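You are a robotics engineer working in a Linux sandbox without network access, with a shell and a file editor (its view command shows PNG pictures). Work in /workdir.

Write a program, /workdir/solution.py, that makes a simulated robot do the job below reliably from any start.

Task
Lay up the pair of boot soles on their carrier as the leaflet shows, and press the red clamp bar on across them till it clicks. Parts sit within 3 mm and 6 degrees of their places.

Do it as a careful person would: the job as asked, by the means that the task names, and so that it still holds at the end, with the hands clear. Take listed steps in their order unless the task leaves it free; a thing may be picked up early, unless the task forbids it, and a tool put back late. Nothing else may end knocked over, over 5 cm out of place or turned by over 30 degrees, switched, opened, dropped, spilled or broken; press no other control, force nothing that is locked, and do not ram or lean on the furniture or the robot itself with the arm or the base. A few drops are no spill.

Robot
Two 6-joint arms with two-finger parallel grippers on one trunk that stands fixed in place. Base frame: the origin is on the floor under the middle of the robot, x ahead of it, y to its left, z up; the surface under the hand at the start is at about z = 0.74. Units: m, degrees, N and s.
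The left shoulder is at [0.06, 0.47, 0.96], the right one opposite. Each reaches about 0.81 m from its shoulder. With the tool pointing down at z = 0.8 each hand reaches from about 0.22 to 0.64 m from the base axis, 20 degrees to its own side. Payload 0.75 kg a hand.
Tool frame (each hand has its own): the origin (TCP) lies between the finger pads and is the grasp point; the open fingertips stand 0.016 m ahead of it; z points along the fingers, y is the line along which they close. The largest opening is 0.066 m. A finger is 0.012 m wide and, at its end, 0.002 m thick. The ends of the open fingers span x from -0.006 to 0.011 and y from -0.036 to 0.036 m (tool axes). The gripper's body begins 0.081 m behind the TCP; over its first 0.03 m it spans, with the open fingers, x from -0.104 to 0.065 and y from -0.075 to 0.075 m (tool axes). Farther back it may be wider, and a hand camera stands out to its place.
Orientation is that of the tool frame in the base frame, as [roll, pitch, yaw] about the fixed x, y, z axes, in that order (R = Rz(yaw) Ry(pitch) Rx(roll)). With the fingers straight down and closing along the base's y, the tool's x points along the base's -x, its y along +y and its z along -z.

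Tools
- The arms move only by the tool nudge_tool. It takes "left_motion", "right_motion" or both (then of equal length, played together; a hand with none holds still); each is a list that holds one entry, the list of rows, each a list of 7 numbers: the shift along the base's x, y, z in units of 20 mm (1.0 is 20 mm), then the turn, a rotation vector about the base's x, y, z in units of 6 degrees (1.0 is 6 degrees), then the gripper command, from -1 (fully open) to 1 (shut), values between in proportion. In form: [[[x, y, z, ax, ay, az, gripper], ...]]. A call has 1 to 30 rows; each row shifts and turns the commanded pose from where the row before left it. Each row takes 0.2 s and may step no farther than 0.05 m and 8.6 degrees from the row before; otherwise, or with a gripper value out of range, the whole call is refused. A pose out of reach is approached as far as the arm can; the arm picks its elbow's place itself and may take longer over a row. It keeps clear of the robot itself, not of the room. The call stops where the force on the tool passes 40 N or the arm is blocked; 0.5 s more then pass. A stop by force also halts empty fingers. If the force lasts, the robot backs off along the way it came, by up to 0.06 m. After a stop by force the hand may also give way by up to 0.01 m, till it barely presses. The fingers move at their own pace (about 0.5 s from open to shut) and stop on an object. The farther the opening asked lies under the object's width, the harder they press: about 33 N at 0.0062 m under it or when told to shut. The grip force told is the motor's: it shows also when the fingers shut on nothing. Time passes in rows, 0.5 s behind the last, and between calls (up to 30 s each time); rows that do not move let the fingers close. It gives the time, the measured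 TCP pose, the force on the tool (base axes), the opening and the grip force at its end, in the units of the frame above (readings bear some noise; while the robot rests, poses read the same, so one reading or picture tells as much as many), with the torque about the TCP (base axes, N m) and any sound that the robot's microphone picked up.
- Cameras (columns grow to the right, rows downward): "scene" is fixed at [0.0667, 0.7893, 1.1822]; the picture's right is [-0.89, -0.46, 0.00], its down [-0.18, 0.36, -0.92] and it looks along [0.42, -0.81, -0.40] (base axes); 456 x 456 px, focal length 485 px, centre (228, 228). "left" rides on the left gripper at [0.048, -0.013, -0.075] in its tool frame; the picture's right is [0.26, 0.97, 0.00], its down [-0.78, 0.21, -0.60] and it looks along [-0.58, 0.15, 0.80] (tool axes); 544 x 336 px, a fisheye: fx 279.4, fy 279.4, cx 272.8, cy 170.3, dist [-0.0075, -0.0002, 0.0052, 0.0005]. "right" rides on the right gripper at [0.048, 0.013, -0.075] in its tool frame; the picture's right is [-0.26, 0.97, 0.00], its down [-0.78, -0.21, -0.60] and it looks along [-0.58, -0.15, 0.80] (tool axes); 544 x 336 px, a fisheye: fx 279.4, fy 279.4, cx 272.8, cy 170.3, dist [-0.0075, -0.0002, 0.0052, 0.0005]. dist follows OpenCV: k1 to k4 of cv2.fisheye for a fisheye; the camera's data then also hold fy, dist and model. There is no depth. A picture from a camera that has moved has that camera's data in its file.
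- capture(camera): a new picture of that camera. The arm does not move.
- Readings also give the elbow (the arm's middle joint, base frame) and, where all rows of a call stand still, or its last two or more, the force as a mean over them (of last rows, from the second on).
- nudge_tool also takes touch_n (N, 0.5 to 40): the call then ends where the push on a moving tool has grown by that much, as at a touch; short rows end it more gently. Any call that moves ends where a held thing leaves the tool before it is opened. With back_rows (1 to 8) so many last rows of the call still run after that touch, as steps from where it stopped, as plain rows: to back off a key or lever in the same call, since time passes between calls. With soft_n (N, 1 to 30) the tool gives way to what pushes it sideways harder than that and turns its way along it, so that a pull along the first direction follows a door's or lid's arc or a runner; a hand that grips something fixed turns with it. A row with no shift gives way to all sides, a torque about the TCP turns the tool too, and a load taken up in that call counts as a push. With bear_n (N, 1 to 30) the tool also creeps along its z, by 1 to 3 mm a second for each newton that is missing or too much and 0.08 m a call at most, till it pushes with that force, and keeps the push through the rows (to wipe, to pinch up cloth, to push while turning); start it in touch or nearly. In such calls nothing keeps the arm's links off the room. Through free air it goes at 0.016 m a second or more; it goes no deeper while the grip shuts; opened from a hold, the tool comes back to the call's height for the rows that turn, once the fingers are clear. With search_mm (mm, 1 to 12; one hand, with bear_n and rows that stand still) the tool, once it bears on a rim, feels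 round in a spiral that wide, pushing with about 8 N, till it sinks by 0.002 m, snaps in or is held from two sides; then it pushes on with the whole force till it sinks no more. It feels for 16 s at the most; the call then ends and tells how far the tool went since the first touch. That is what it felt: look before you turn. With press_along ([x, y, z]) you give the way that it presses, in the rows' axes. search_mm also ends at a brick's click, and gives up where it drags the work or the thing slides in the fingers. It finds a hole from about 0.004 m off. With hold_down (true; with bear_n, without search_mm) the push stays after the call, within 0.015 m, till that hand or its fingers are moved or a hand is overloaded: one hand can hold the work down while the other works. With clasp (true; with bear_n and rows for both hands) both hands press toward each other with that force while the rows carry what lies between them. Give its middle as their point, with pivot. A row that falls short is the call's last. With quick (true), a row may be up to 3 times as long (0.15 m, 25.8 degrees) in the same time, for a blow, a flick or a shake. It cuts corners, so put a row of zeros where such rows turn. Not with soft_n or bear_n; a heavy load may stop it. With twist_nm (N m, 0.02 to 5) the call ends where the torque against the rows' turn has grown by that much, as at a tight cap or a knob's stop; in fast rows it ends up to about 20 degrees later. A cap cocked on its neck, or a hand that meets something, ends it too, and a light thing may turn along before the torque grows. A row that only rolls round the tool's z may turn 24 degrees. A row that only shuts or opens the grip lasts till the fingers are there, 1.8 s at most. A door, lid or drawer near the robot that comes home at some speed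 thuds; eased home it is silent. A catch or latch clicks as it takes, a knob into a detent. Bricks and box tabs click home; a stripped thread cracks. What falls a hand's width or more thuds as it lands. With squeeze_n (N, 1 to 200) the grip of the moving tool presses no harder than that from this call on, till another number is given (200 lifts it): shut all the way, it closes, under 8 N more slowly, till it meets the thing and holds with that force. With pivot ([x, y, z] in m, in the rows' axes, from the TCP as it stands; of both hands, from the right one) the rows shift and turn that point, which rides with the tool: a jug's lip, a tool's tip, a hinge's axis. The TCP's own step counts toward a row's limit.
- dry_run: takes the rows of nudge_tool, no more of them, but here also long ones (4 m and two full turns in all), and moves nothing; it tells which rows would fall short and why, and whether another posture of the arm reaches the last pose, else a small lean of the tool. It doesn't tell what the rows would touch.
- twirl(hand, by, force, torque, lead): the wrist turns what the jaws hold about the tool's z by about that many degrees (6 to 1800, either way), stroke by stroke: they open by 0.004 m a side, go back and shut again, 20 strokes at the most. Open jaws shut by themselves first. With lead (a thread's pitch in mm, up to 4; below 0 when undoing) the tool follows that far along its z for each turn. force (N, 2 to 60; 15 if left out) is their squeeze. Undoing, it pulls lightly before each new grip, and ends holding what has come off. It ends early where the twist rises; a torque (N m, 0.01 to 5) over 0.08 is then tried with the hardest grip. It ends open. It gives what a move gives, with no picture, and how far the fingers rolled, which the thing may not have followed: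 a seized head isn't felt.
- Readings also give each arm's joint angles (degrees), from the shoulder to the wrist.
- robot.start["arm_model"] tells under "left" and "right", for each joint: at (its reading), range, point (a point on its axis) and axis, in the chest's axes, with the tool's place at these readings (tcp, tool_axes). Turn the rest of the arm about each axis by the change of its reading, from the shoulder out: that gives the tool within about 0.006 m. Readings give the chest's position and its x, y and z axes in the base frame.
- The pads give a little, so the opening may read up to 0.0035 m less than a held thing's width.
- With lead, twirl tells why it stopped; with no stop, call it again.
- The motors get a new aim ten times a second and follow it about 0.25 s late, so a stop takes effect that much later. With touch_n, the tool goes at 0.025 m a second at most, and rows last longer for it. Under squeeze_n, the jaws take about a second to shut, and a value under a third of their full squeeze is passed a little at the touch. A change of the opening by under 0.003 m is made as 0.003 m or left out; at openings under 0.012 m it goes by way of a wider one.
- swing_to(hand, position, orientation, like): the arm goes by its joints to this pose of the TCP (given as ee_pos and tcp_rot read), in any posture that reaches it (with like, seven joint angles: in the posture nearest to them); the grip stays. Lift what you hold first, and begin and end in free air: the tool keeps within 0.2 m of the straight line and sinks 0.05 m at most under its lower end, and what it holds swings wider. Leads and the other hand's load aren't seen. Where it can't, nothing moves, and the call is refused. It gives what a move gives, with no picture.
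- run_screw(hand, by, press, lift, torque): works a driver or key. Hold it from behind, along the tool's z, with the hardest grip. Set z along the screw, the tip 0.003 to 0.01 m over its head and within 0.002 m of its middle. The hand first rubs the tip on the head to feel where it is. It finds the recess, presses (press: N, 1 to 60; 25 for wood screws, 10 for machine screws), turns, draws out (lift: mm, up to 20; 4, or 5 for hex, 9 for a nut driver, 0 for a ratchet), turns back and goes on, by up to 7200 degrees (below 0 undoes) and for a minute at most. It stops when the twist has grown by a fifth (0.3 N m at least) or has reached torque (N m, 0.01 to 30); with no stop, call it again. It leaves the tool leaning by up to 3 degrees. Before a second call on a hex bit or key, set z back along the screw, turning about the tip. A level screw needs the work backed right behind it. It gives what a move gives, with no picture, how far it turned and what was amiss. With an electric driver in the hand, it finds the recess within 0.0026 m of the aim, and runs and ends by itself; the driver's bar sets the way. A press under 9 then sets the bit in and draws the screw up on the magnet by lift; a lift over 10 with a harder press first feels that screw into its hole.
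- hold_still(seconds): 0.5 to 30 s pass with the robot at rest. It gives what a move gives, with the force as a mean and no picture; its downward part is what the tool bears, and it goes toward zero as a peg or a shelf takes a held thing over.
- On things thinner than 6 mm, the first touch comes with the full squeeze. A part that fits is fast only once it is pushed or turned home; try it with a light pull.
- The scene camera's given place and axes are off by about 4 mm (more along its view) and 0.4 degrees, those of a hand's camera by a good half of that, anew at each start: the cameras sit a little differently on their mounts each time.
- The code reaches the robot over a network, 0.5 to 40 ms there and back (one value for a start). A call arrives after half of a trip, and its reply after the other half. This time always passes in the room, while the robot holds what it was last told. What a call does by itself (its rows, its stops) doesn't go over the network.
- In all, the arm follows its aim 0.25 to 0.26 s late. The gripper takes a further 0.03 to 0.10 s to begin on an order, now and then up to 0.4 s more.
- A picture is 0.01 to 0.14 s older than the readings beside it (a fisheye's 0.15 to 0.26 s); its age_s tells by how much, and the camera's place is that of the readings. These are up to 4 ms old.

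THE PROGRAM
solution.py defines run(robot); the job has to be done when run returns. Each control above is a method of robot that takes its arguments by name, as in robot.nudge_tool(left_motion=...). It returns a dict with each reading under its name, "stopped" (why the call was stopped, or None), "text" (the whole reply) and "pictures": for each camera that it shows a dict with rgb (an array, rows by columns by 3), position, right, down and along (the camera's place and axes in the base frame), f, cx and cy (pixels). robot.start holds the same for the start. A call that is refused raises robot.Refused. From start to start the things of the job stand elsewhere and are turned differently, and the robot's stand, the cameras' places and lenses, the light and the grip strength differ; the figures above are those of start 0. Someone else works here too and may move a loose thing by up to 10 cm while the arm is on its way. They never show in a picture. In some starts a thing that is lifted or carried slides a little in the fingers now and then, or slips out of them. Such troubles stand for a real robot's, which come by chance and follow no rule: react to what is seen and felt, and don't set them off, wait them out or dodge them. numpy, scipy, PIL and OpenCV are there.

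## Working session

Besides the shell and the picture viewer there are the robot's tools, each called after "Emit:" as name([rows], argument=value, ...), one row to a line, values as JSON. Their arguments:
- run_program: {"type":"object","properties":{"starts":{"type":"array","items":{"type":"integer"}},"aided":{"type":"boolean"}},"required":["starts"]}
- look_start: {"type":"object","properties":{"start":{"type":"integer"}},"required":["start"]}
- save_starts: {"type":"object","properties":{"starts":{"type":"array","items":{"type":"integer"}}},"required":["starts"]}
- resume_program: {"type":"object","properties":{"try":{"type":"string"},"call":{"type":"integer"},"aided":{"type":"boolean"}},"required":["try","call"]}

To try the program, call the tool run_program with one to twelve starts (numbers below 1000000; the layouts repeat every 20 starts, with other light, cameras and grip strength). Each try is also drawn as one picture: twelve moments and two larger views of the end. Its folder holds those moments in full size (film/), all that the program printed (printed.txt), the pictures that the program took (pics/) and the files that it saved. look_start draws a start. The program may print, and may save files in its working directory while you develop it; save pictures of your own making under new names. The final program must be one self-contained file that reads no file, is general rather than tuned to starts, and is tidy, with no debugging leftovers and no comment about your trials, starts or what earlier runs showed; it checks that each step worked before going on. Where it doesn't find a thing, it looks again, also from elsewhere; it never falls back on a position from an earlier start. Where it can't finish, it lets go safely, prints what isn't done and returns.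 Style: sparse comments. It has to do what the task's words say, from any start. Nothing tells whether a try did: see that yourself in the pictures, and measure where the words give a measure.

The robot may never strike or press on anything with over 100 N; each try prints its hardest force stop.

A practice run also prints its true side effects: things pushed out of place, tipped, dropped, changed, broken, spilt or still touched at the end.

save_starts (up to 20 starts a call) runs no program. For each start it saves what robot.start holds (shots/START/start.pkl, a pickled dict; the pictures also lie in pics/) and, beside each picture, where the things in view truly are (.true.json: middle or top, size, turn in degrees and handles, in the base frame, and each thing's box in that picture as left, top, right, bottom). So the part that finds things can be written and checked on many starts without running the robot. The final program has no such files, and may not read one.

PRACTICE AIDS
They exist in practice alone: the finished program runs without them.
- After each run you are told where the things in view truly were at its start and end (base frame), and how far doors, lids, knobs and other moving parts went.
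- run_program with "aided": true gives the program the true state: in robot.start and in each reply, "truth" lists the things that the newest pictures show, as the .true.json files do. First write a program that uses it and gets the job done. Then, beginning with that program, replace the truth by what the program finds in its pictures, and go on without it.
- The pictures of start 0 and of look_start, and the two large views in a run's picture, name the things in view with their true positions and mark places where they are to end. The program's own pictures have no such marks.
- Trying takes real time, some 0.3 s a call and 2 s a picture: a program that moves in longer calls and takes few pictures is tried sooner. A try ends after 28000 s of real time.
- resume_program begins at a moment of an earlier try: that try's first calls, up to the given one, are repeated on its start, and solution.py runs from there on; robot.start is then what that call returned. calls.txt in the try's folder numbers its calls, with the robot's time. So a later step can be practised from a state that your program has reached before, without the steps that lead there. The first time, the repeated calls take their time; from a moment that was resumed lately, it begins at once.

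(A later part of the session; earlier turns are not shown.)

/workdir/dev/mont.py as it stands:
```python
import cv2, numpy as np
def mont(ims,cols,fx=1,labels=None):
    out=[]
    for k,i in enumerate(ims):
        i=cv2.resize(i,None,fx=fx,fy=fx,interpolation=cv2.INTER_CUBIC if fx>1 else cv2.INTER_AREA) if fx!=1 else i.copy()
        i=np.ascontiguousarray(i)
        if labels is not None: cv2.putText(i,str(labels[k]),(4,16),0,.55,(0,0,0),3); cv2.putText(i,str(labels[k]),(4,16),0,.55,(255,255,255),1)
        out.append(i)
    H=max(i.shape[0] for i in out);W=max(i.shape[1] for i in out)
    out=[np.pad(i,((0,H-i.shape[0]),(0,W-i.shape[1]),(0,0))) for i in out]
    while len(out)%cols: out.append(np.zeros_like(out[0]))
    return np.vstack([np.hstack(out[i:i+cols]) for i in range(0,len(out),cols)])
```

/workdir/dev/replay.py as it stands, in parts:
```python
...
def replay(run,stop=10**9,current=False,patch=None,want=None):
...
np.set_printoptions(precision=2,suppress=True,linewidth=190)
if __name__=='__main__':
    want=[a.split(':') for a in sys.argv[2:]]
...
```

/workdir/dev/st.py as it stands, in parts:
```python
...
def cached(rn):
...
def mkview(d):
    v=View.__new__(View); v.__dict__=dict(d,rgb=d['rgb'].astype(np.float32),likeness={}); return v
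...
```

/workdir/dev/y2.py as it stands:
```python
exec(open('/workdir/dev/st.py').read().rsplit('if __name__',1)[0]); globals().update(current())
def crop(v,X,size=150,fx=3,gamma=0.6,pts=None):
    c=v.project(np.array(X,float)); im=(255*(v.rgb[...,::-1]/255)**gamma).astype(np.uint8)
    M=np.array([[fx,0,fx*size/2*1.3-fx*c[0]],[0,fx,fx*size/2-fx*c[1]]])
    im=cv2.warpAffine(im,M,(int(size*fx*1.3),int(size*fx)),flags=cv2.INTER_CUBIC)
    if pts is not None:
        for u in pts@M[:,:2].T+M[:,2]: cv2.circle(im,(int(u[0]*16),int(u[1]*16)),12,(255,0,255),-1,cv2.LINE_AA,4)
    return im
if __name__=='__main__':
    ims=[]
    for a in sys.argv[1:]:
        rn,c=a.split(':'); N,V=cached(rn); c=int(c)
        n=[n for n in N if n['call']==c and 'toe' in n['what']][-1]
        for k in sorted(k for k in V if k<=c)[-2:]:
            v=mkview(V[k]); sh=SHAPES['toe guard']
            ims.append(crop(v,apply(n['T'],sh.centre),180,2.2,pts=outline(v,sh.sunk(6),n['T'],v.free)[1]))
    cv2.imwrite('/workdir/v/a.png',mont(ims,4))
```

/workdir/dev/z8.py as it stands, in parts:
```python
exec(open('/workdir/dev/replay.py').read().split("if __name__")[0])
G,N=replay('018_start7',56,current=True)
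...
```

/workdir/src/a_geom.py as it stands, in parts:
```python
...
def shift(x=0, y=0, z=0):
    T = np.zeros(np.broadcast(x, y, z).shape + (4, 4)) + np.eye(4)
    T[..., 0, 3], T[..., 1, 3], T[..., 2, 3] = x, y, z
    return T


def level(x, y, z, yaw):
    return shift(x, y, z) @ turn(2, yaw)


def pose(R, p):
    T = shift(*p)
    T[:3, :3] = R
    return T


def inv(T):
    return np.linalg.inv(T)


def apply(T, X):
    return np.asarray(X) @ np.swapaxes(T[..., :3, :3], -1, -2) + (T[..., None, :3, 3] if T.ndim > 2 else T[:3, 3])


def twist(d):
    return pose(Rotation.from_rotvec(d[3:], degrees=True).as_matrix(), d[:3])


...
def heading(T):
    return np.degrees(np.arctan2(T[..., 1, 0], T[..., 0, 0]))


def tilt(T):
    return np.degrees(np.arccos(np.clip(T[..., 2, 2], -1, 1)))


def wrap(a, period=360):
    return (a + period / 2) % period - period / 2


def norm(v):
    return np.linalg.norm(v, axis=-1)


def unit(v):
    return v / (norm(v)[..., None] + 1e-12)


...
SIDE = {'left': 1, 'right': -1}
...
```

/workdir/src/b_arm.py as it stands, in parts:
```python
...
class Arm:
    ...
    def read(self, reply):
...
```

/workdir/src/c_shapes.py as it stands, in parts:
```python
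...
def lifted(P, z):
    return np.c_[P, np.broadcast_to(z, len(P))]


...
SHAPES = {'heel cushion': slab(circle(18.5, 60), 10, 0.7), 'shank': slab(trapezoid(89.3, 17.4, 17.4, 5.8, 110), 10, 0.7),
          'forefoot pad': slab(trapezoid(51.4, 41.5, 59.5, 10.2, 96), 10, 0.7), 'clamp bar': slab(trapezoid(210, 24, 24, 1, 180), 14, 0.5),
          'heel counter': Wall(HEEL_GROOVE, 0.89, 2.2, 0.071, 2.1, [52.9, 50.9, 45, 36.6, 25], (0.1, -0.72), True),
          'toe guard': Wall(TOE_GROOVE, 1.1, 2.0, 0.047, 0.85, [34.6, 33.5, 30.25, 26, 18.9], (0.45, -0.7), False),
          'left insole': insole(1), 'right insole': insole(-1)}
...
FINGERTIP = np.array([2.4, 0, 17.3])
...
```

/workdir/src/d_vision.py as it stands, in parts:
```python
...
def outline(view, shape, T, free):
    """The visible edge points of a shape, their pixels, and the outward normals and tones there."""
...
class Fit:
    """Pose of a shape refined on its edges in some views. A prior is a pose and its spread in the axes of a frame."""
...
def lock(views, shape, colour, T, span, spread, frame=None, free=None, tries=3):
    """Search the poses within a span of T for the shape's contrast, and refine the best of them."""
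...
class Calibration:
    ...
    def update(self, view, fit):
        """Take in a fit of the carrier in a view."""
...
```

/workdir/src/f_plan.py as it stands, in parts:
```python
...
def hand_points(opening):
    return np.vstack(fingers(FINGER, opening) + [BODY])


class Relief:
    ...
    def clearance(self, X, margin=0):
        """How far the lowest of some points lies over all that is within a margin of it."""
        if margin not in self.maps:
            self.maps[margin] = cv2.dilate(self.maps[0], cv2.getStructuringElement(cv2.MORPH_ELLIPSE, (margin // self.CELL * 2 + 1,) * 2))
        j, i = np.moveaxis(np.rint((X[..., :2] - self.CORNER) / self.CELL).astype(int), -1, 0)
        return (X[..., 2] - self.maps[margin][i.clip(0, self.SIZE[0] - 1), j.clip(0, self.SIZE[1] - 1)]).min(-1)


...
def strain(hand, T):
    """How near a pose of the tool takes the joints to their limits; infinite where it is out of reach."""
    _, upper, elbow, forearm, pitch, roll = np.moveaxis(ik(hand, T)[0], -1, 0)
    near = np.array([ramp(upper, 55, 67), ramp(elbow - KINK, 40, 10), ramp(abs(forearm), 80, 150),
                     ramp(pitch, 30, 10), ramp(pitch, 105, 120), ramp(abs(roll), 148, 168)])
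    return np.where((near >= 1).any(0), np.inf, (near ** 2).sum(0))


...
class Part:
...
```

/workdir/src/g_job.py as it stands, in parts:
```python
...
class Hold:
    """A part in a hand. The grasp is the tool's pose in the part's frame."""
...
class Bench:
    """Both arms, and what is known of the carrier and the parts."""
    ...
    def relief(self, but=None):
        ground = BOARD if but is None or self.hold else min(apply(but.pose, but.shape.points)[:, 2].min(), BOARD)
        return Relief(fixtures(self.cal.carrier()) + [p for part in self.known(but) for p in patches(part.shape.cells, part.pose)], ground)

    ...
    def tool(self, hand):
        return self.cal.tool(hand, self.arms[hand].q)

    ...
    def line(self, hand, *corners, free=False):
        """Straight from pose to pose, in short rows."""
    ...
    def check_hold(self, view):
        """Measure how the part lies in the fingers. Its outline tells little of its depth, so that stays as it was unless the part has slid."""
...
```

View /workdir/runs/019_start8/film.png

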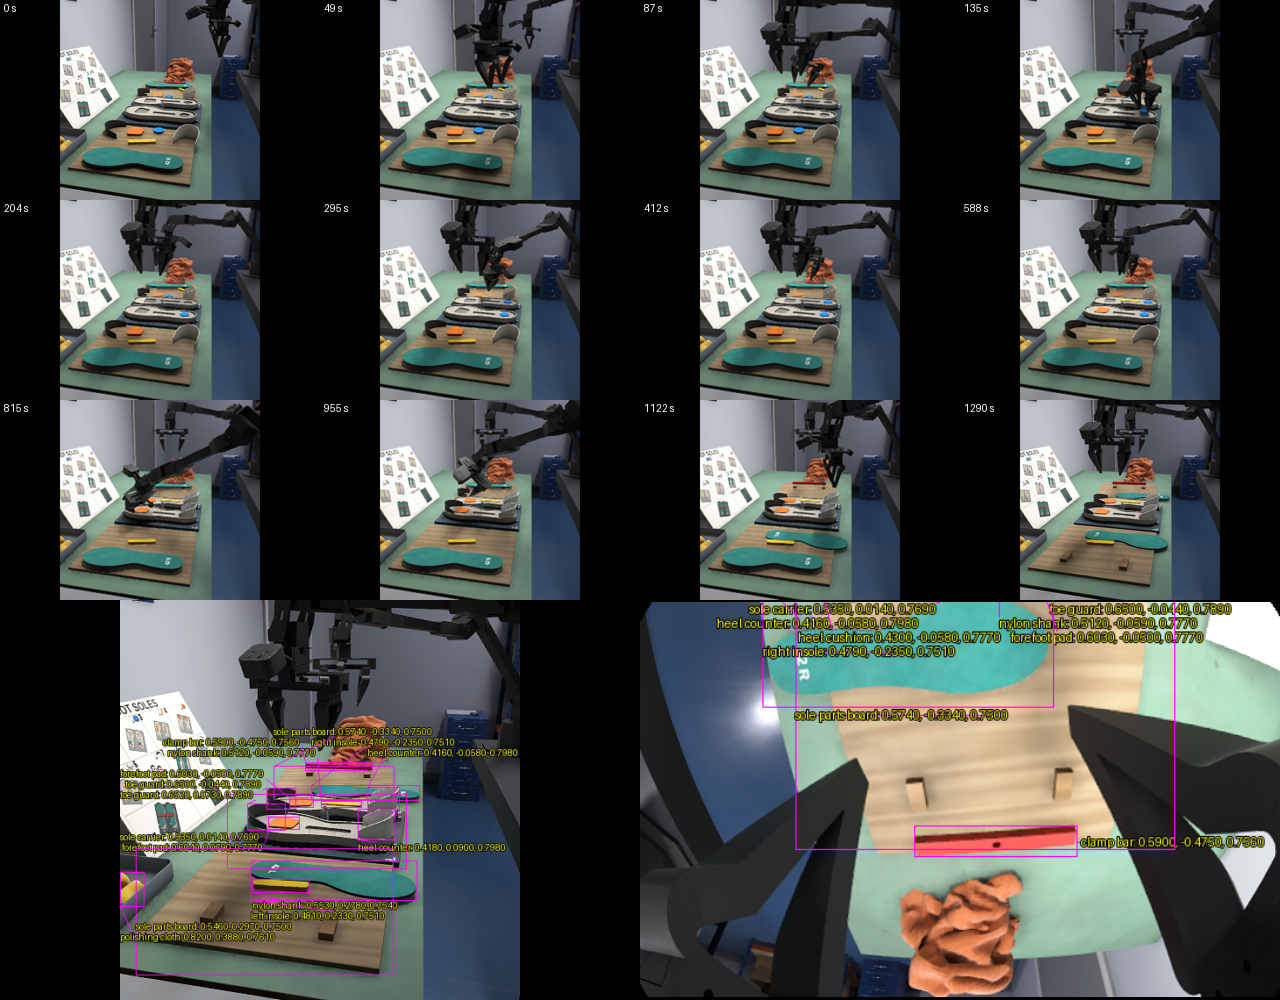

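```bash
cd /workdir; cat dev/tplan.py; cat > dev/y7.py <<'E'
exec(open('/workdir/dev/replay.py').read().split("if __name__")[0])
G,N=replay('019_start8',106,want=[]); globals().update({k:v for k,v in G.items() if k!='N'})
log=pickle.load(open('/workdir/runs/019_start8/log.pkl','rb'))
for p in job.parts:
    if p.pose is not None: print(p.name,apply(p.pose,p.shape.centre),round(float(heading(p.pose))),round(float(tilt(p.pose)),1),p.seated)
T={}
for l in log[:37]:
    for t in l[2].get('truth',[]): T[(t['name'],round(t['centre'][1],1))]=t
for t in T.values(): print(t['name'],t['centre'],t['yaw'],t['tilt'])
p=job.parts[2]; rel=job.relief(p)
for h in SIDE:
    tools=p.pose@p.grasps; print(h,np.isfinite(strain(h,tools)).sum(),len(tools),np.sort(rel.clearance(apply(tools,hand_points(p.opening)),2))[-10:])
E
python3 dev/y7.py
```

```text
exec(open('/workdir/dev/lib.py').read())
def truth_layout(s):
    tr={}
    for f in glob.glob(f'/workdir/shots/{s}/**/*.true.json',recursive=True):
        d=json.load(open(f)); d=d if isinstance(d,list) else d.get('things',d)
        for t in d: tr[(t['name'],tuple(t['centre']))]=t
    c=[t for t in tr.values() if t['name']=='sole carrier'][0]; C=shift(c['centre'][0]*1000,c['centre'][1]*1000,0); out={}
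    for t in tr.values():
        n=KIND.get(t['name'],t['name'])
        if n not in SHAPES: continue
        p=np.array(t['centre'])*1000; side='left ' if p[1]>C[1,3] else 'right '
        yaw=t['yaw']+90+(180 if n=='heel counter' else 0)+(-90 if n=='clamp bar' else 0)
        T=level(*p,yaw)@shift(*-SHAPES[n].centre); T[2,3]=SPACERS if 'insole' in n else BOARD
        out[n if 'insole' in n or 'bar' in n else side+n]=T
    return C,out
def lean(g): return np.degrees(np.arctan2(g[2,0],-g[2,2]))
if __name__=='__main__':
  parts=[Part(k,s) for k in PLACES for s in (1,-1)]+[Part('clamp bar',0)]
  print([len(p.grasps) for p in parts],len(hand_points(20)))
  for s in map(int,sys.argv[1:]):
    C,tr=truth_layout(s); o=[]; t=time.time()
    for p in parts: p.pose=tr.get(p.name)
    for p in parts:
        if p.pose is None: o.append('?'); p.pose=C@p.place; continue
        R=Relief(fixtures(C)+[x for q in parts if q is not p and q.pose is not None for x in patches(q.shape.cells,q.pose)],BOARD); w=''
        for k in range(4):
            c,h,g,goal,final=plan(p,C,R)
            if k==0: w='%.1f'%c
            if not np.isfinite(c): break
            w+='%s%.0f'%(h[0],lean(g)); p.pose=goal
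            if final: break
        o.append(w); p.pose=C@p.place
    print(s,C[:2,3].astype(int),' '.join(o),'%.0fs'%(time.time()-t),flush=True)
left heel cushion [444.12  62.76 777.  ] -2 0.0 True
right heel cushion [439.88 -85.1  777.  ] -2 0.0 True
left shank [807.75 338.36 750.2 ] 88 0.6 False
right shank [ 481.42 -350.61  755.22] 134 0.3 False
left forefoot pad [603.03 181.51 755.97] -3 0.4 False
left heel counter [418.64 217.93 777.87] -110 0.4 False
right heel counter [ 445.1  -257.29  775.62] -176 0.8 False
left toe guard [687.9  189.47 761.7 ] -1 6.1 False
right toe guard [ 688.73 -241.62  767.25] 5 2.2 False
left insole [ 578.12 -422.39  764.67] 4 2.6 False
right insole [564.68 365.07 762.14] -2 1.8 False
clamp bar [ 583.99 -494.58  755.72] 4 0.4 False
sole carrier [0.538, 0.0, 0.769] -90.0 0
heel counter [0.405, 0.237, 0.775] -18.0 0
toe guard [0.671, 0.215, 0.766] -90.0 0
heel cushion [0.514, 0.183, 0.754] -94.0 0
nylon shank [0.55, 0.271, 0.754] 105.0 0
forefoot pad [0.591, 0.207, 0.754] -90.0 0
left insole [0.581, -0.403, 0.763] -84.0 0
heel counter [0.443, -0.243, 0.775] -84.0 0
toe guard [0.687, -0.219, 0.766] -84.0 0
heel cushion [0.543, -0.21, 0.754] 23.0 0
nylon shank [0.482, -0.335, 0.754] 46.0 0
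forefoot pad [0.606, -0.22, 0.754] -84.0 0
right insole [0.545, 0.386, 0.763] -90.0 0
clamp bar [0.59, -0.475, 0.756] -174.0 0
sole parts board [0.546, 0.297, 0.75] -90.0 0
sole parts board [0.574, -0.334, 0.75] -84.0 0Traceback (most recent call last):
  File "/workdir/dev/y7.py", line 9, in <module>
    for t in T.values(): print(t['name'],t['centre'],t['yaw'],t['tilt'])
                                                     ~^^^^^^^
KeyError: 'yaw'
```

```bash
cd /workdir; cat > dev/y8.py <<'E'
exec(open('/workdir/dev/y2.py').read().rsplit('if __name__',1)[0])
import types
kind=sys.argv[1]; verbose=len(sys.argv)>2 and sys.argv[2]=='v'
runs=[a for a in sys.argv[2:] if a!='v'] or ['019_start%d'%k for k in (0,3,5,7,8,14)]
E=[]; LOGN=[]
def note(what,view,fit,shape,free,data): LOGN.append((what,fit.share,data))
current_G=Bench.check_hold.__globals__; current_G['note']=note
for rn in runs:
    N,V=cached(rn); hold=None; lean=0
    for i,n in enumerate(N):
        if n['what']=='plan': lean=n['data'][3]
        if n['what']=='shut': hold=None; opening=n['data'][0]
        if n['what']=='held' and kind in n['part']:
            v=mkview(V[n['call']]); v.T=n['viewT']; tool=n['tool']
            if hold is None:
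                fr=tool@shift(*FINGERTIP); anchor=inv(fr@twist(n['data'])@inv(fr))@n['T']
                part=Part(kind,1 if 'left' in n['part'] else -1 if 'right' in n['part'] else 0); part.pose=anchor
                hold=Hold(part,types.SimpleNamespace(hand=v.hand,opening=opening),inv(anchor)@tool); errs=[]; sh=[]
                print(rn[4:],n['call'],n['part'],v.hand,lean)
            me=types.SimpleNamespace(hold=hold,cal=types.SimpleNamespace(tool=lambda h,q:tool))
            LOGN.clear()
            try: Bench.check_hold(me,v)
            except Trouble as t: print('   ',n['call'],t); continue
            s=' '.join('%.2f'%l[1] for l in LOGN)
            if any(m['what']=='poke' and m['call']==n['call'] for m in N[i:i+5]):
                d=V[n['call']]; rel=inv(d['carrier'])@d['T']@inv(v.T)@part.pose
                P=apply(rel,np.vstack(hold.shape.cells)); c=apply(rel,part.shape.centre); c[2]=(P[:,2].min()+P[:,2].max())/2
                car=[t for t in n['truth'] if 'carrier' in t['name']]
                if not car: continue
                C=level(*np.array(car[0]['centre'][:2])*1000,0,car[0]['yaw']+90)
                t=min([t for t in n['truth'] if kind in t['name']],key=lambda t:norm(apply(inv(C),np.array(t['centre'])*1000)-c))
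                if norm(c[:2])>150: continue
                e=np.r_[c-apply(inv(C),np.array(t['centre'])*1000),wrap(heading(rel)+heading(C)-t['yaw'],90),tilt(rel)-t['tilt']]; E.append(np.r_[e,lean])
                if verbose: print('   ',n['call'],s,e,'tilt',t['tilt'])
            elif verbose and not errs: print('   ',n['call'],s,LOGN[-1][2])
            errs.append(0)
    del N,V
E=np.array(E)
for nm,m in(('pos',E[:,5]>=0),('neg',E[:,5]<0)):
    if m.any(): print(nm,m.sum(),'median',np.median(E[m,:5],0),'rms',np.sqrt((E[m,:5]**2).mean(0)))
E
python3 dev/y8.py 'toe guard' v | cut -c1-80
```

```text
start0 283 left toe guard left 35
    283 0.53 0.65 [ 3.98 -0.67  4.33 -1.29 -3.58  6.97]
    285 the left toe guard is not seen in the hand
    287 the left toe guard is not seen in the hand
    289 the left toe guard is not seen in the hand
    291 the left toe guard is not seen in the hand
    293 the left toe guard is not seen in the hand
    295 the left toe guard is not seen in the hand
    297 the left toe guard is not seen in the hand
    299 the left toe guard is not seen in the hand
    301 the left toe guard is not seen in the hand
    303 the left toe guard is not seen in the hand
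    305 the left toe guard is not seen in the hand
    307 the left toe guard is not seen in the hand
    309 the left toe guard is not seen in the hand
    311 the left toe guard is not seen in the hand
    313 the left toe guard is not seen in the hand
    315 the left toe guard is not seen in the hand
start0 343 right toe guard right 35
    343 0.59 0.60 [ 2.53 -0.4  -2.8   1.43 -3.64 -1.15]
    345 the right toe guard is not seen in the hand
    347 the right toe guard is not seen in the hand
start0 361 right toe guard right 35
    361 0.59 0.62 [ 1.52  0.5   2.12  1.07  0.13 -2.52]
    365 the right toe guard is not seen in the hand
start3 274 left toe guard left 20
    274 0.73 [ 1.97 -0.48 -1.01 -0.09  0.1   0.44]
    276 the left toe guard is not seen in the hand
    278 the left toe guard is not seen in the hand
    282 the left toe guard is not seen in the hand
    284 the left toe guard is not seen in the hand
    286 0.51 0.53 [-2.04 -1.98 -1.28  0.3  -1.05] tilt 3
start3 302 right toe guard right 35
    302 0.61 [ 0.4  -0.45 -0.52 -2.92 -2.19  0.83]
    306 0.67 [-0.43  0.81 -2.91 -0.21  0.28] tilt 3
    310 0.70 [-0.73  1.03 -2.58 -0.32  0.51] tilt 3
start3 326 right toe guard left 40
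    326 0.71 [ 2.17 -0.13 -1.23 -3.28  0.98  2.35]
    330 0.72 [-3.57 -1.65 -2.62 -1.03  0.04] tilt 3
    334 0.68 [-1.93 -2.94 -2.53 -0.86 -0.16] tilt 3
    338 0.73 [-2.07 -2.59 -2.42 -0.69  0.49] tilt 3
    342 0.74 [-1.74 -2.61 -2.74 -0.42  0.07] tilt 3
    346 0.71 [-1.87 -2.29 -3.   -0.26  0.03] tilt 3
    350 0.71 [-2.14 -2.45 -3.15 -0.82  0.55] tilt 3
    354 0.67 [-1.94 -2.32 -2.63 -0.7   0.06] tilt 3
start5 219 left toe guard left 25
    219 0.76 [ 0.56 -0.75  0.48  0.88 -0.03 -0.26]
    223 0.52 0.43 [-0.33 -0.66 -1.13  0.13 -0.09] tilt 3
start5 237 left toe guard left 25
    237 0.65 [ 2.96 -0.24  1.15  0.12 -0.89  0.14]
    241 the left toe guard is not seen in the hand
start5 257 right toe guard right 40
    257 0.41 0.70 [-1.22  0.51  3.92 -2.25 -2.    0.28]
    261 0.70 [ 0.8  -0.07 -0.82  0.1   0.57] tilt 1
start5 278 right toe guard left 35
    278 0.75 [ 2.38 -1.01  1.75  0.48  0.04  3.53]
    282 0.79 [-1.28  2.16  1.27  1.95 -0.78] tilt 3
    286 0.78 [-0.24  1.66  0.79  2.37 -1.13] tilt 3
    290 0.79 [-1.29  1.65  2.    1.71 -0.92] tilt 2
    294 0.82 [-1.35  1.63  1.52  1.61 -0.32] tilt 1
    298 0.80 [-0.84  2.24  1.58  2.63 -0.91] tilt 2
    302 0.81 [-0.05  1.53  2.2   1.63 -0.89] tilt 2
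    306 0.80 [-0.19  2.08  1.65  2.14 -1.3 ] tilt 3
    310 0.80 [ 0.24  0.48  2.43  2.31 -0.91] tilt 2
start5 326 right toe guard right 45
    326 0.59 0.61 [ 1.03  0.7   0.92  1.04  0.15 -0.79]
    330 0.54 0.61 [-0.1  -1.78  0.7  -0.59  0.22] tilt 3
start7 208 left toe guard left 30
    208 the left toe guard is not seen in the hand
    210 the left toe guard is not seen in the hand
    212 the left toe guard is not seen in the hand
    214 the left toe guard is not seen in the hand
    216 0.50 0.54 [-1.57  1.68  0.19  4.11  1.73] tilt 3
    218 the left toe guard is not seen in the hand
    220 the left toe guard is not seen in the hand
    222 the left toe guard is not seen in the hand
    224 the left toe guard is not seen in the hand
start7 238 left toe guard left 30
    238 0.53 0.58 [ 6.39  0.22 -5.92 -0.42  1.66  4.27]
start7 263 left toe guard left 30
    263 the left toe guard is not seen in the hand
    265 the left toe guard is not seen in the hand
    267 the left toe guard is not seen in the hand
start7 282 right toe guard right 15
    282 0.66 [-0.92 -0.33  0.28  0.04 -0.6  -2.67]
    288 the right toe guard is not seen in the hand
start7 300 right toe guard right 25
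    300 0.56 0.60 [ 3.01  0.21 -1.53 -1.2  -3.22 -5.11]
    302 the right toe guard is not seen in the hand
    304 the right toe guard is not seen in the hand
start7 318 right toe guard right 25
    318 the right toe guard is not seen in the hand
    321 0.71 [ 2.22 -0.13  0.08  0.61  4.8  -3.2 ]
start8 328 left toe guard left -40
    328 0.62 [ 1.71  0.24 -0.23 -1.14 -1.36 -1.05]
    332 0.67 [ 1.37 -2.2   0.38 -1.16 -0.83] tilt 2
    336 0.57 0.65 [ 1.32 -1.5  -0.19 -0.92 -0.2 ] tilt 2
    340 0.56 0.62 [ 1.64 -2.46 -0.33 -0.96 -0.37] tilt 2
    344 the left toe guard is not seen in the hand
    348 0.53 0.70 [ 2.35 -0.9   0.79  0.16 -2.73] tilt 3
    352 the left toe guard is not seen in the hand
    356 0.51 0.57 [ 3.3  -0.26  1.22  0.33 -3.79] tilt 4
    360 0.63 [ 2.71  0.47  0.32  0.95 -4.51] tilt 5
start8 374 left toe guard left -40
    374 0.48 0.74 [-1.4   0.36  0.55 -0.67 10.81  0.23]
    378 0.64 [ 6.26 -1.24  1.45 -1.73 -2.77] tilt 3
    382 0.65 [ 5.45 -1.28  1.23 -2.26 -2.78] tilt 3
    386 0.66 [ 6.44 -1.51  1.2  -1.91 -2.55] tilt 3
    390 0.66 [ 6.12 -1.22  1.44 -1.81 -2.73] tilt 3
    394 0.66 [ 6.19 -1.64  1.3  -2.07 -2.8 ] tilt 3
    398 0.67 [ 6.08 -1.45  1.58 -1.98 -2.96] tilt 3
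    402 0.66 [ 5.72 -1.75  1.49 -2.38 -2.92] tilt 3
    406 0.65 [ 6.4  -1.07  1.43 -1.81 -2.82] tilt 3
start8 420 left toe guard left -40
    420 0.69 [-1.47  0.49 -0.6   0.33  0.34  0.32]
    422 the left toe guard is not seen in the hand
    424 the left toe guard is not seen in the hand
    426 the left toe guard is not seen in the hand
    428 the left toe guard is not seen in the hand
    430 the left toe guard is not seen in the hand
    432 the left toe guard is not seen in the hand
    436 0.59 0.61 [ 2.54 -2.06 -0.32 -1.76  2.04] tilt 1
    440 the left toe guard is not seen in the hand
    442 the left toe guard is not seen in the hand
    444 0.59 0.53 [ 2.34 -1.56  0.64 -1.94 -3.67] tilt 4
    448 0.58 0.67 [ 2.62 -2.07  0.15 -1.09  0.13] tilt 2
    452 0.65 [ 3.45 -4.23  0.31 -1.86 -1.3 ] tilt 3
start8 467 right toe guard right -35
    467 0.62 [ 0.78 -0.38 -0.48  2.56  0.54  1.21]
    471 the right toe guard is not seen in the hand
    473 the right toe guard is not seen in the hand
    475 the right toe guard is not seen in the hand
    477 the right toe guard is not seen in the hand
    479 the right toe guard is not seen in the hand
    483 0.63 [ 1.13  0.72 -0.44 -0.27  2.73] tilt 0
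    487 0.61 [ 1.4   0.59 -0.84 -0.25 -0.15] tilt 2
    491 0.60 [ 1.1   0.67 -0.89 -0.41  2.84] tilt 0
    495 0.61 [ 0.96  0.46 -0.82 -0.44  2.92] tilt 0
start14 275 left toe guard left -40
    275 0.57 0.71 [-4.18  0.1   2.61 -1.83  2.63  0.67]
    279 0.54 0.72 [ 7.25 -6.6   0.29 -3.87 -0.94] tilt 2
    281 the left toe guard is not seen in the hand
    283 0.52 0.61 [ 6.78 -6.75 -0.57 -3.48 -1.72] tilt 3
    287 0.52 0.67 [ 7.08 -7.1  -0.44 -3.29 -1.67] tilt 3
    291 the left toe guard is not seen in the hand
    295 0.50 0.59 [ 7.23 -6.75 -0.54 -3.16 -1.53] tilt 3
    297 the left toe guard is not seen in the hand
    299 0.52 0.57 [ 7.54 -6.96 -0.48 -3.19 -1.71] tilt 3
    301 the left toe guard is not seen in the hand
    303 the left toe guard is not seen in the hand
    307 0.56 0.68 [ 6.66 -6.52 -0.53 -3.39 -1.47] tilt 3
start14 322 left toe guard right 35
    322 0.52 0.76 [ 1.23  0.72  6.5   2.31 -0.51 -4.19]
    326 0.64 [-0.54 -0.02 -1.18 -0.08  0.77] tilt 3
    330 0.64 [-0.43  0.38 -0.75 -0.31  0.24] tilt 3
    334 0.60 0.61 [-0.56 -0.71 -0.52 -0.54 -0.28] tilt 4
    338 the left toe guard is not seen in the hand
start14 352 left toe guard right 35
    352 0.40 0.76 [  1.21   0.64  -0.04   0.62 -12.94  -1.13]
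    356 0.61 [-6.05 -0.47  1.85 -0.78  1.91] tilt 1
    360 0.67 [-5.91 -0.66  1.76 -0.76  1.5 ] tilt 1
    364 0.72 [-5.66 -0.52  2.12  0.    1.22] tilt 1
    368 0.66 [-5.6  -0.44  1.76 -0.16  1.39] tilt 1
    372 0.69 [-6.4  -0.39  1.64 -0.15  1.66] tilt 1
    376 0.69 [-5.74 -0.49  2.25 -0.14  1.35] tilt 1
    380 0.69 [-5.65 -0.97  1.49 -0.34  1.65] tilt 1
    384 0.70 [-5.4  -0.27  1.7  -0.79  1.78] tilt 1
start14 410 right toe guard right 25
    410 0.58 0.82 [ 1.31  0.69  4.37 -0.1  -4.4  -2.26]
    412 the right toe guard is not seen in the hand
    414 the right toe guard is not seen in the hand
    416 the right toe guard is not seen in the hand
    418 the right toe guard is not seen in the hand
    420 the right toe guard is not seen in the hand
    422 the right toe guard is not seen in the hand
    424 the right toe guard is not seen in the hand
    426 the right toe guard is not seen in the hand
    428 the right toe guard is not seen in the hand
    430 the right toe guard is not seen in the hand
    434 the right toe guard is not seen in the hand
    436 the right toe guard is not seen in the hand
    438 the right toe guard is not seen in the hand
    440 the right toe guard is not seen in the hand
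    442 the right toe guard is not seen in the hand
start14 485 right toe guard right 30
    485 the right toe guard is not seen in the hand
start14 550 right toe guard right 35
    550 the right toe guard is not seen in the hand
    552 the right toe guard is not seen in the hand
pos 33 median [-1.57 -0.44  0.7  -0.16  0.22] rms [3.12 1.57 1.95 1.33 1.  ]
neg 28 median [ 4.45 -1.54  0.3  -1.81 -1.69] rms [4.87 3.47 0.9  2.05 2.41]
```

```bash
cd /workdir; cat > dev/y9.py <<'E'
exec(open('/workdir/dev/y2.py').read().rsplit('if __name__',1)[0])
D=pickle.load(open('/tmp/toe.pkl','rb')); H=[d for d in D if d['mode']=='held']; sh=SHAPES['toe guard']
out={}
for d in H:
    v=mkview(d['views'][0])
    f=lock([v],sh,'black',d['T'],[6,0,6,0,6,6],[6,2,6,3,5,5],d['tool']@shift(*FINGERTIP),tries=8)
    f=Fit([v],sh,'black',f.T,[9,9,9,9,9,9],reaches=(3,2,2,2))
    G=inv(d['tool'])@f.T; out[d['id']]=G
    n=np.c_[sh.normal,0*sh.height]@G[:3,:3].T; t=np.cross(G[:3,2],n); k=np.arange(49); s=np.sign(t[0,1]-t[-1,1])
    near=norm(apply(G,lifted(sh.base,20))-[2.4,0,10]).argmin(); sl=slice(max(near-6,0),near+7)
    o=np.argsort(t[sl,1]); kk=np.interp(0,t[sl,1][o],k[sl][o]); at=lambda A:np.array([np.interp(kk,k,c) for c in A.T])
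    top=apply(G,at(lifted(sh.base+sh.normal*(sh.flare*sh.height)[:,None],sh.height))); bot=apply(G,at(lifted(sh.base,0)))
    up=unit(top-bot); P=top+up*(10-top[2])/up[2]; sg=np.sign(at(n)[1])
    print(d['id'],'%.2f k%.1f'%(f.share,kk),'x@z10 %.1f'%P[0],'yout %.2f'%(P[1]*sg),'lean y %.1f'%np.degrees(up[1]*sg),'lean %.0f'%np.degrees(np.arctan2(up[0],-up[2])),'depth %.1f'%((top-FINGERTIP)@up),'tilt %.1f'%tilt(f.T), np.sqrt(np.diag(f.covariance)))
pickle.dump(out,open('/tmp/G.pkl','wb'))
ims=[]
for rn,c0,cs in(('019_start14',410,(412,414)),('019_start7',208,(210,212)),('019_start0',343,(345,347))):
    N,V=cached(rn)
    for c in cs:
        n=[n for n in N if n['call']==c and n['what']=='held'][0]; v=mkview(V[c]); v.T=n['viewT']; T=n['tool']@out[rn,c0]
        ims.append(crop(v,apply(T,sh.centre),200,2.4,pts=outline(v,sh,T,v.free)[1]))
cv2.imwrite('/workdir/v/a.png',mont(ims,3))
E
python3 dev/y9.py
```

```text
('019_start0', 283) 0.73 k35.6 x@z10 4.5 yout 0.58 lean y -1.8 lean 38 depth 6.9 tilt 3.1 [0.22 0.58 0.67 0.25 0.35 0.43]
('019_start0', 343) 0.72 k14.7 x@z10 1.1 yout 1.50 lean y 1.6 lean 38 depth 16.7 tilt 2.8 [0.08 0.29 0.34 0.25 0.24 0.28]
('019_start0', 361) 0.56 k14.6 x@z10 3.5 yout -0.61 lean y -2.9 lean 34 depth 14.9 tilt 2.9 [0.11 0.32 0.39 0.36 0.3  0.31]
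('019_start3', 274) 0.74 k32.9 x@z10 4.4 yout 0.75 lean y -0.3 lean 20 depth 16.9 tilt 0.5 [0.08 0.29 0.47 0.23 0.23 0.29]
('019_start3', 302) 0.80 k7.0 x@z10 7.9 yout 0.72 lean y -0.6 lean 39 depth 11.7 tilt 1.0 [0.39 0.49 0.5  0.22 0.35 0.49]
('019_start3', 326) 0.79 k30.7 x@z10 -0.8 yout 1.56 lean y 0.6 lean 38 depth 17.9 tilt 2.2 [0.09 0.81 0.87 0.29 0.43 0.41]
('019_start5', 219) 0.77 k32.7 x@z10 4.6 yout 0.68 lean y -0.8 lean 25 depth 11.9 tilt 0.6 [0.06 0.2  0.32 0.22 0.21 0.26]
('019_start5', 237) 0.68 k33.0 x@z10 5.3 yout 0.12 lean y 0.0 lean 26 depth 9.4 tilt 0.5 [0.08 0.28 0.43 0.25 0.26 0.27]
('019_start5', 257) 0.69 k7.3 x@z10 9.3 yout 0.41 lean y -1.8 lean 42 depth 8.0 tilt 17.2 [0.29 0.42 0.63 0.3  0.36 0.44]
('019_start5', 278) 0.79 k40.1 x@z10 4.2 yout 0.67 lean y -2.1 lean 35 depth 9.1 tilt 2.0 [0.3  0.42 0.53 0.24 0.3  0.41]
('019_start5', 326) 0.67 k14.8 x@z10 2.2 yout 1.14 lean y -0.2 lean 44 depth 10.5 tilt 1.1 [0.1  0.76 0.75 0.28 0.41 0.45]
('019_start7', 208) 0.66 k31.0 x@z10 4.6 yout 1.03 lean y 0.1 lean 34 depth 16.7 tilt 1.5 [0.08 0.6  0.81 0.28 0.36 0.5 ]
('019_start7', 238) 0.60 k31.0 x@z10 2.8 yout 0.19 lean y -1.2 lean 29 depth 21.1 tilt 4.4 [0.25 0.53 0.68 0.31 0.34 0.36]
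('019_start7', 263) 0.58 k30.7 x@z10 0.0 yout 0.71 lean y -3.9 lean 33 depth 20.0 tilt 10.5 [0.21 0.71 0.79 0.38 0.39 0.41]
('019_start7', 282) 0.66 k26.5 x@z10 2.9 yout -0.18 lean y -1.7 lean 12 depth 9.9 tilt 10.3 [0.26 0.23 2.15 0.28 0.59 0.45]
('019_start7', 300) 0.77 k16.9 x@z10 3.2 yout 1.09 lean y -0.9 lean 29 depth 13.4 tilt 0.4 [0.31 0.34 0.67 0.26 0.3  0.31]
('019_start7', 318) 0.65 k17.1 x@z10 2.2 yout 0.83 lean y -1.7 lean 18 depth 17.3 tilt 1.1 [0.18 0.31 0.56 0.31 0.21 0.31]
('019_start8', 328) 0.76 k39.4 x@z10 1.5 yout 1.33 lean y -1.4 lean -40 depth 17.0 tilt 1.4 [0.4  0.31 0.24 0.18 0.2  0.34]
('019_start8', 374) 0.78 k39.8 x@z10 -1.0 yout 1.27 lean y -0.6 lean -49 depth 17.1 tilt 8.6 [0.4  0.38 0.24 0.23 0.25 0.36]
('019_start8', 420) 0.70 k41.7 x@z10 -1.3 yout 0.53 lean y -0.5 lean -40 depth 17.3 tilt 1.2 [0.42 0.35 0.29 0.31 0.3  0.42]
('019_start8', 467) 0.66 k7.7 x@z10 -2.6 yout 0.30 lean y -1.9 lean -36 depth 15.1 tilt 1.9 [0.45 0.41 0.39 0.43 0.35 0.42]
('019_start14', 275) 0.72 k39.6 x@z10 0.4 yout 0.88 lean y -1.7 lean -39 depth 12.0 tilt 1.5 [0.63 0.54 0.2  0.25 0.43 0.54]
('019_start14', 322) 0.76 k16.8 x@z10 4.7 yout 0.99 lean y -0.5 lean 35 depth 5.9 tilt 0.1 [0.08 0.71 0.94 0.28 0.43 0.41]
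('019_start14', 352) 0.75 k17.8 x@z10 2.4 yout 1.03 lean y -0.4 lean 48 depth 11.9 tilt 3.1 [0.11 1.3  1.11 0.36 0.58 0.57]
('019_start14', 410) 0.82 k17.6 x@z10 3.0 yout 0.78 lean y -1.4 lean 29 depth 6.6 tilt 3.6 [0.13 0.47 0.8  0.27 0.32 0.33]
('019_start14', 485) 0.40 k14.7 x@z10 -10.7 yout -2.53 lean y 2.8 lean 25 depth -11.7 tilt 7.9 [0.31 0.78 1.44 0.46 0.66 0.54]
('019_start14', 550) 0.60 k15.8 x@z10 2.9 yout 1.09 lean y -0.3 lean 38 depth 14.2 tilt 4.3 [0.13 0.7  0.76 0.3  0.36 0.51]
```

View /workdir/v/a.png

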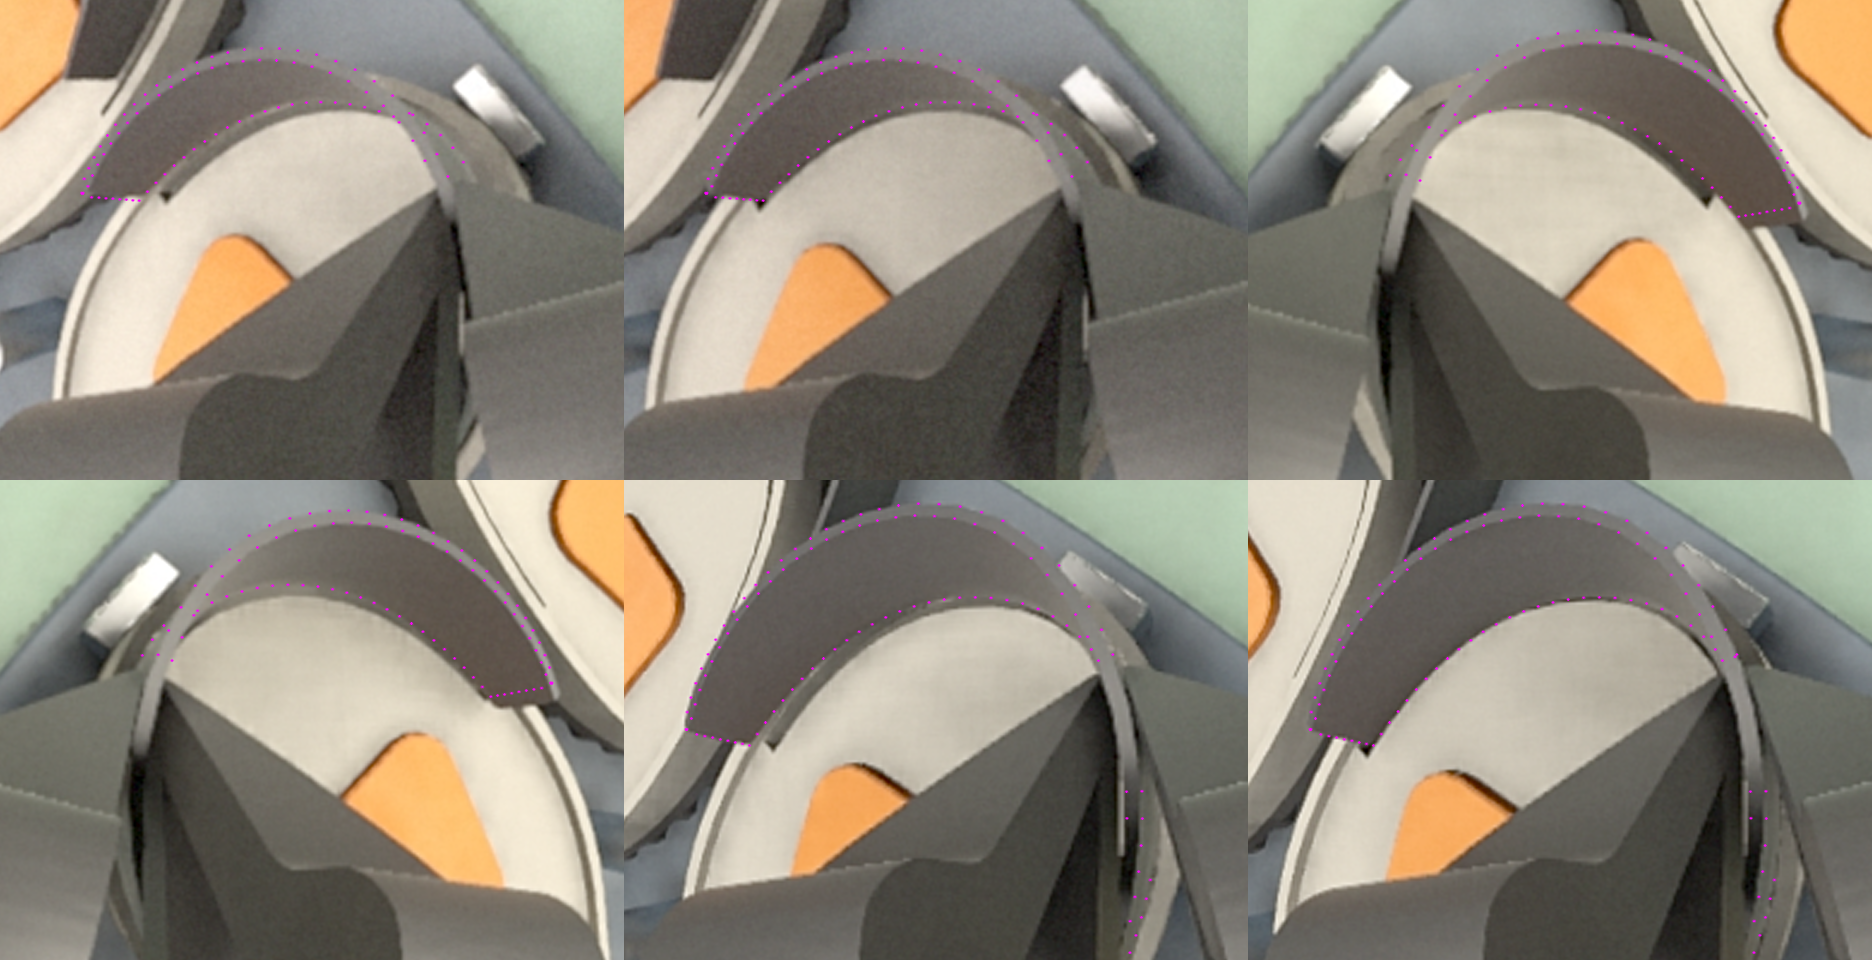

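```bash
cd /workdir; cat > dev/y8.py <<'E'
exec(open('/workdir/dev/y2.py').read().rsplit('if __name__',1)[0])
import types,os
kind=sys.argv[1]; verbose=len(sys.argv)>2 and sys.argv[2]=='v'
runs=[a for a in sys.argv[2:] if a!='v'] or ['019_start%d'%k for k in (0,3,5,7,8,14)]
E=[]; LOGN=[]; SH=[]; lost=0
def note(what,view,fit,shape,free,data): LOGN.append((what,fit.share,data))
current_G=Bench.check_hold.__globals__; current_G['note']=note
def seqs(rn):
    f=f'/tmp/seq_{rn}_{kind}.pkl'
    if os.path.exists(f): return pickle.load(open(f,'rb'))
    N,V=cached(rn); out=[]
    for i,n in enumerate(N):
        if n['what']=='plan': lean=n['data'][3]
        if n['what']=='shut': cur=None; opening=n['data'][0]
        if n['what']=='held' and kind in n['part']:
            if cur is None: cur=[]; out.append((lean,opening,cur))
            cur.append(dict(n,v=V[n['call']],poke=any(m['what']=='poke' and m['call']==n['call'] for m in N[i:i+5])))
    pickle.dump(out,open(f,'wb')); return out
for rn in runs:
  for lean,opening,cur in seqs(rn):
    hold=None; line=''
    for n in cur:
        d=n['v']; v=mkview(d); v.T=n['viewT']; tool=n['tool']
        if hold is None:
            fr=tool@shift(*FINGERTIP); anchor=inv(fr@twist(n['data'])@inv(fr))@n['T']
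            part=Part(kind,1 if 'left' in n['part'] else -1 if 'right' in n['part'] else 0); part.pose=anchor
            hold=Hold(part,types.SimpleNamespace(hand=v.hand,opening=opening),inv(anchor)@tool)
        me=types.SimpleNamespace(hold=hold,cal=types.SimpleNamespace(tool=lambda h,q:tool))
        LOGN.clear()
        try: Bench.check_hold(me,v)
        except Trouble as t: lost+=1; line+=' %d LOST'%n['call']; continue
        s='/'.join('%.2f'%l[1] for l in LOGN)
        if n is cur[0]: SH.append(hold.share); line+=' '+s+str(LOGN[-1][2].round(1))
        if n['poke'] and 'carrier' in d:
            rel=inv(d['carrier'])@d['T']@inv(v.T)@part.pose
            P=apply(rel,np.vstack(hold.shape.cells)); c=apply(rel,part.shape.centre); c[2]=(P[:,2].min()+P[:,2].max())/2
            car=[t for t in n['truth'] if 'carrier' in t['name']]
            if not car: continue
            C=level(*np.array(car[0]['centre'][:2])*1000,0,car[0]['yaw']+90)
            t=min([t for t in n['truth'] if kind in t['name']],key=lambda t:norm(apply(inv(C),np.array(t['centre'])*1000)-c))
            if norm(c[:2])>150: continue
            e=np.r_[c-apply(inv(C),np.array(t['centre'])*1000),wrap(heading(rel)+heading(C)-t['yaw'],90)*(kind!='heel cushion'),tilt(rel)-t['tilt']]; E.append(np.r_[e,lean])
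            if line.count('\n')<2 or n is cur[-1]: line+='\n      %d %s %s t%d'%(n['call'],s,e.round(1),t['tilt'])
    if verbose: print(rn[4:],cur[0]['call'],n['part'][0],v.hand[0],lean,line)
E=np.array(E); print(kind,'lost',lost,'share',np.percentile(SH,[10,50]))
for nm,m in(('pos',E[:,5]>=0),('neg',E[:,5]<0)):
    if m.any(): print('  ',nm,m.sum(),'median',np.median(E[m,:5],0),'rms',np.sqrt((E[m,:5]**2).mean(0)))
E
(for k in 'heel cushion' shank 'forefoot pad' 'toe guard'; do python3 dev/y8.py "$k"; done > /tmp/a.txt 2>&1 &
for k in 'heel counter' insole 'clamp bar'; do python3 dev/y8.py "$k"; done > /tmp/b.txt 2>&1; wait); cat /tmp/a.txt /tmp/b.txt
```

```text
heel cushion lost 0 share [0.69 0.74]
   pos 17 median [-0.13 -0.22  0.02  0.   -0.43] rms [0.47 0.5  0.65 0.   2.11]
shank lost 1 share [0.8  0.82]
   pos 18 median [-0.33 -0.07  0.8  -0.32 -1.04] rms [0.45 0.43 1.23 0.49 1.47]
forefoot pad lost 0 share [0.64 0.7 ]
   pos 13 median [-0.64 -0.42  0.18  0.   -1.53] rms [0.74 0.5  0.89 0.53 1.97]
   neg 2 median [ 0.66 -0.06  0.08 -1.06 -0.1 ] rms [0.75 0.64 0.4  1.44 0.59]
toe guard lost 78 share [0.56 0.67]
   pos 33 median [-1.57 -0.44  0.7  -0.16  0.22] rms [3.12 1.57 1.95 1.33 1.  ]
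   neg 28 median [ 4.45 -1.54  0.3  -1.81 -1.69] rms [4.87 3.47 0.9  2.05 2.41]
heel counter lost 0 share [0.8  0.82]
   pos 25 median [ 0.2  -0.06 -0.35 -0.23 -0.51] rms [0.41 0.76 0.79 0.73 0.72]
insole lost 0 share [0.88 0.92]
   pos 26 median [-0.55  0.54  1.79  0.08 -0.06] rms [1.05 3.05 2.01 0.61 0.51]
   neg 13 median [-0.48  0.79  0.73 -0.04  0.21] rms [0.87 0.99 0.96 0.52 0.44]
clamp bar lost 0 share [0.88 0.9 ]
   pos 9 median [-0.89 -1.05 -0.16  0.08  0.11] rms [0.93 1.74 0.46 0.5  0.38]
```

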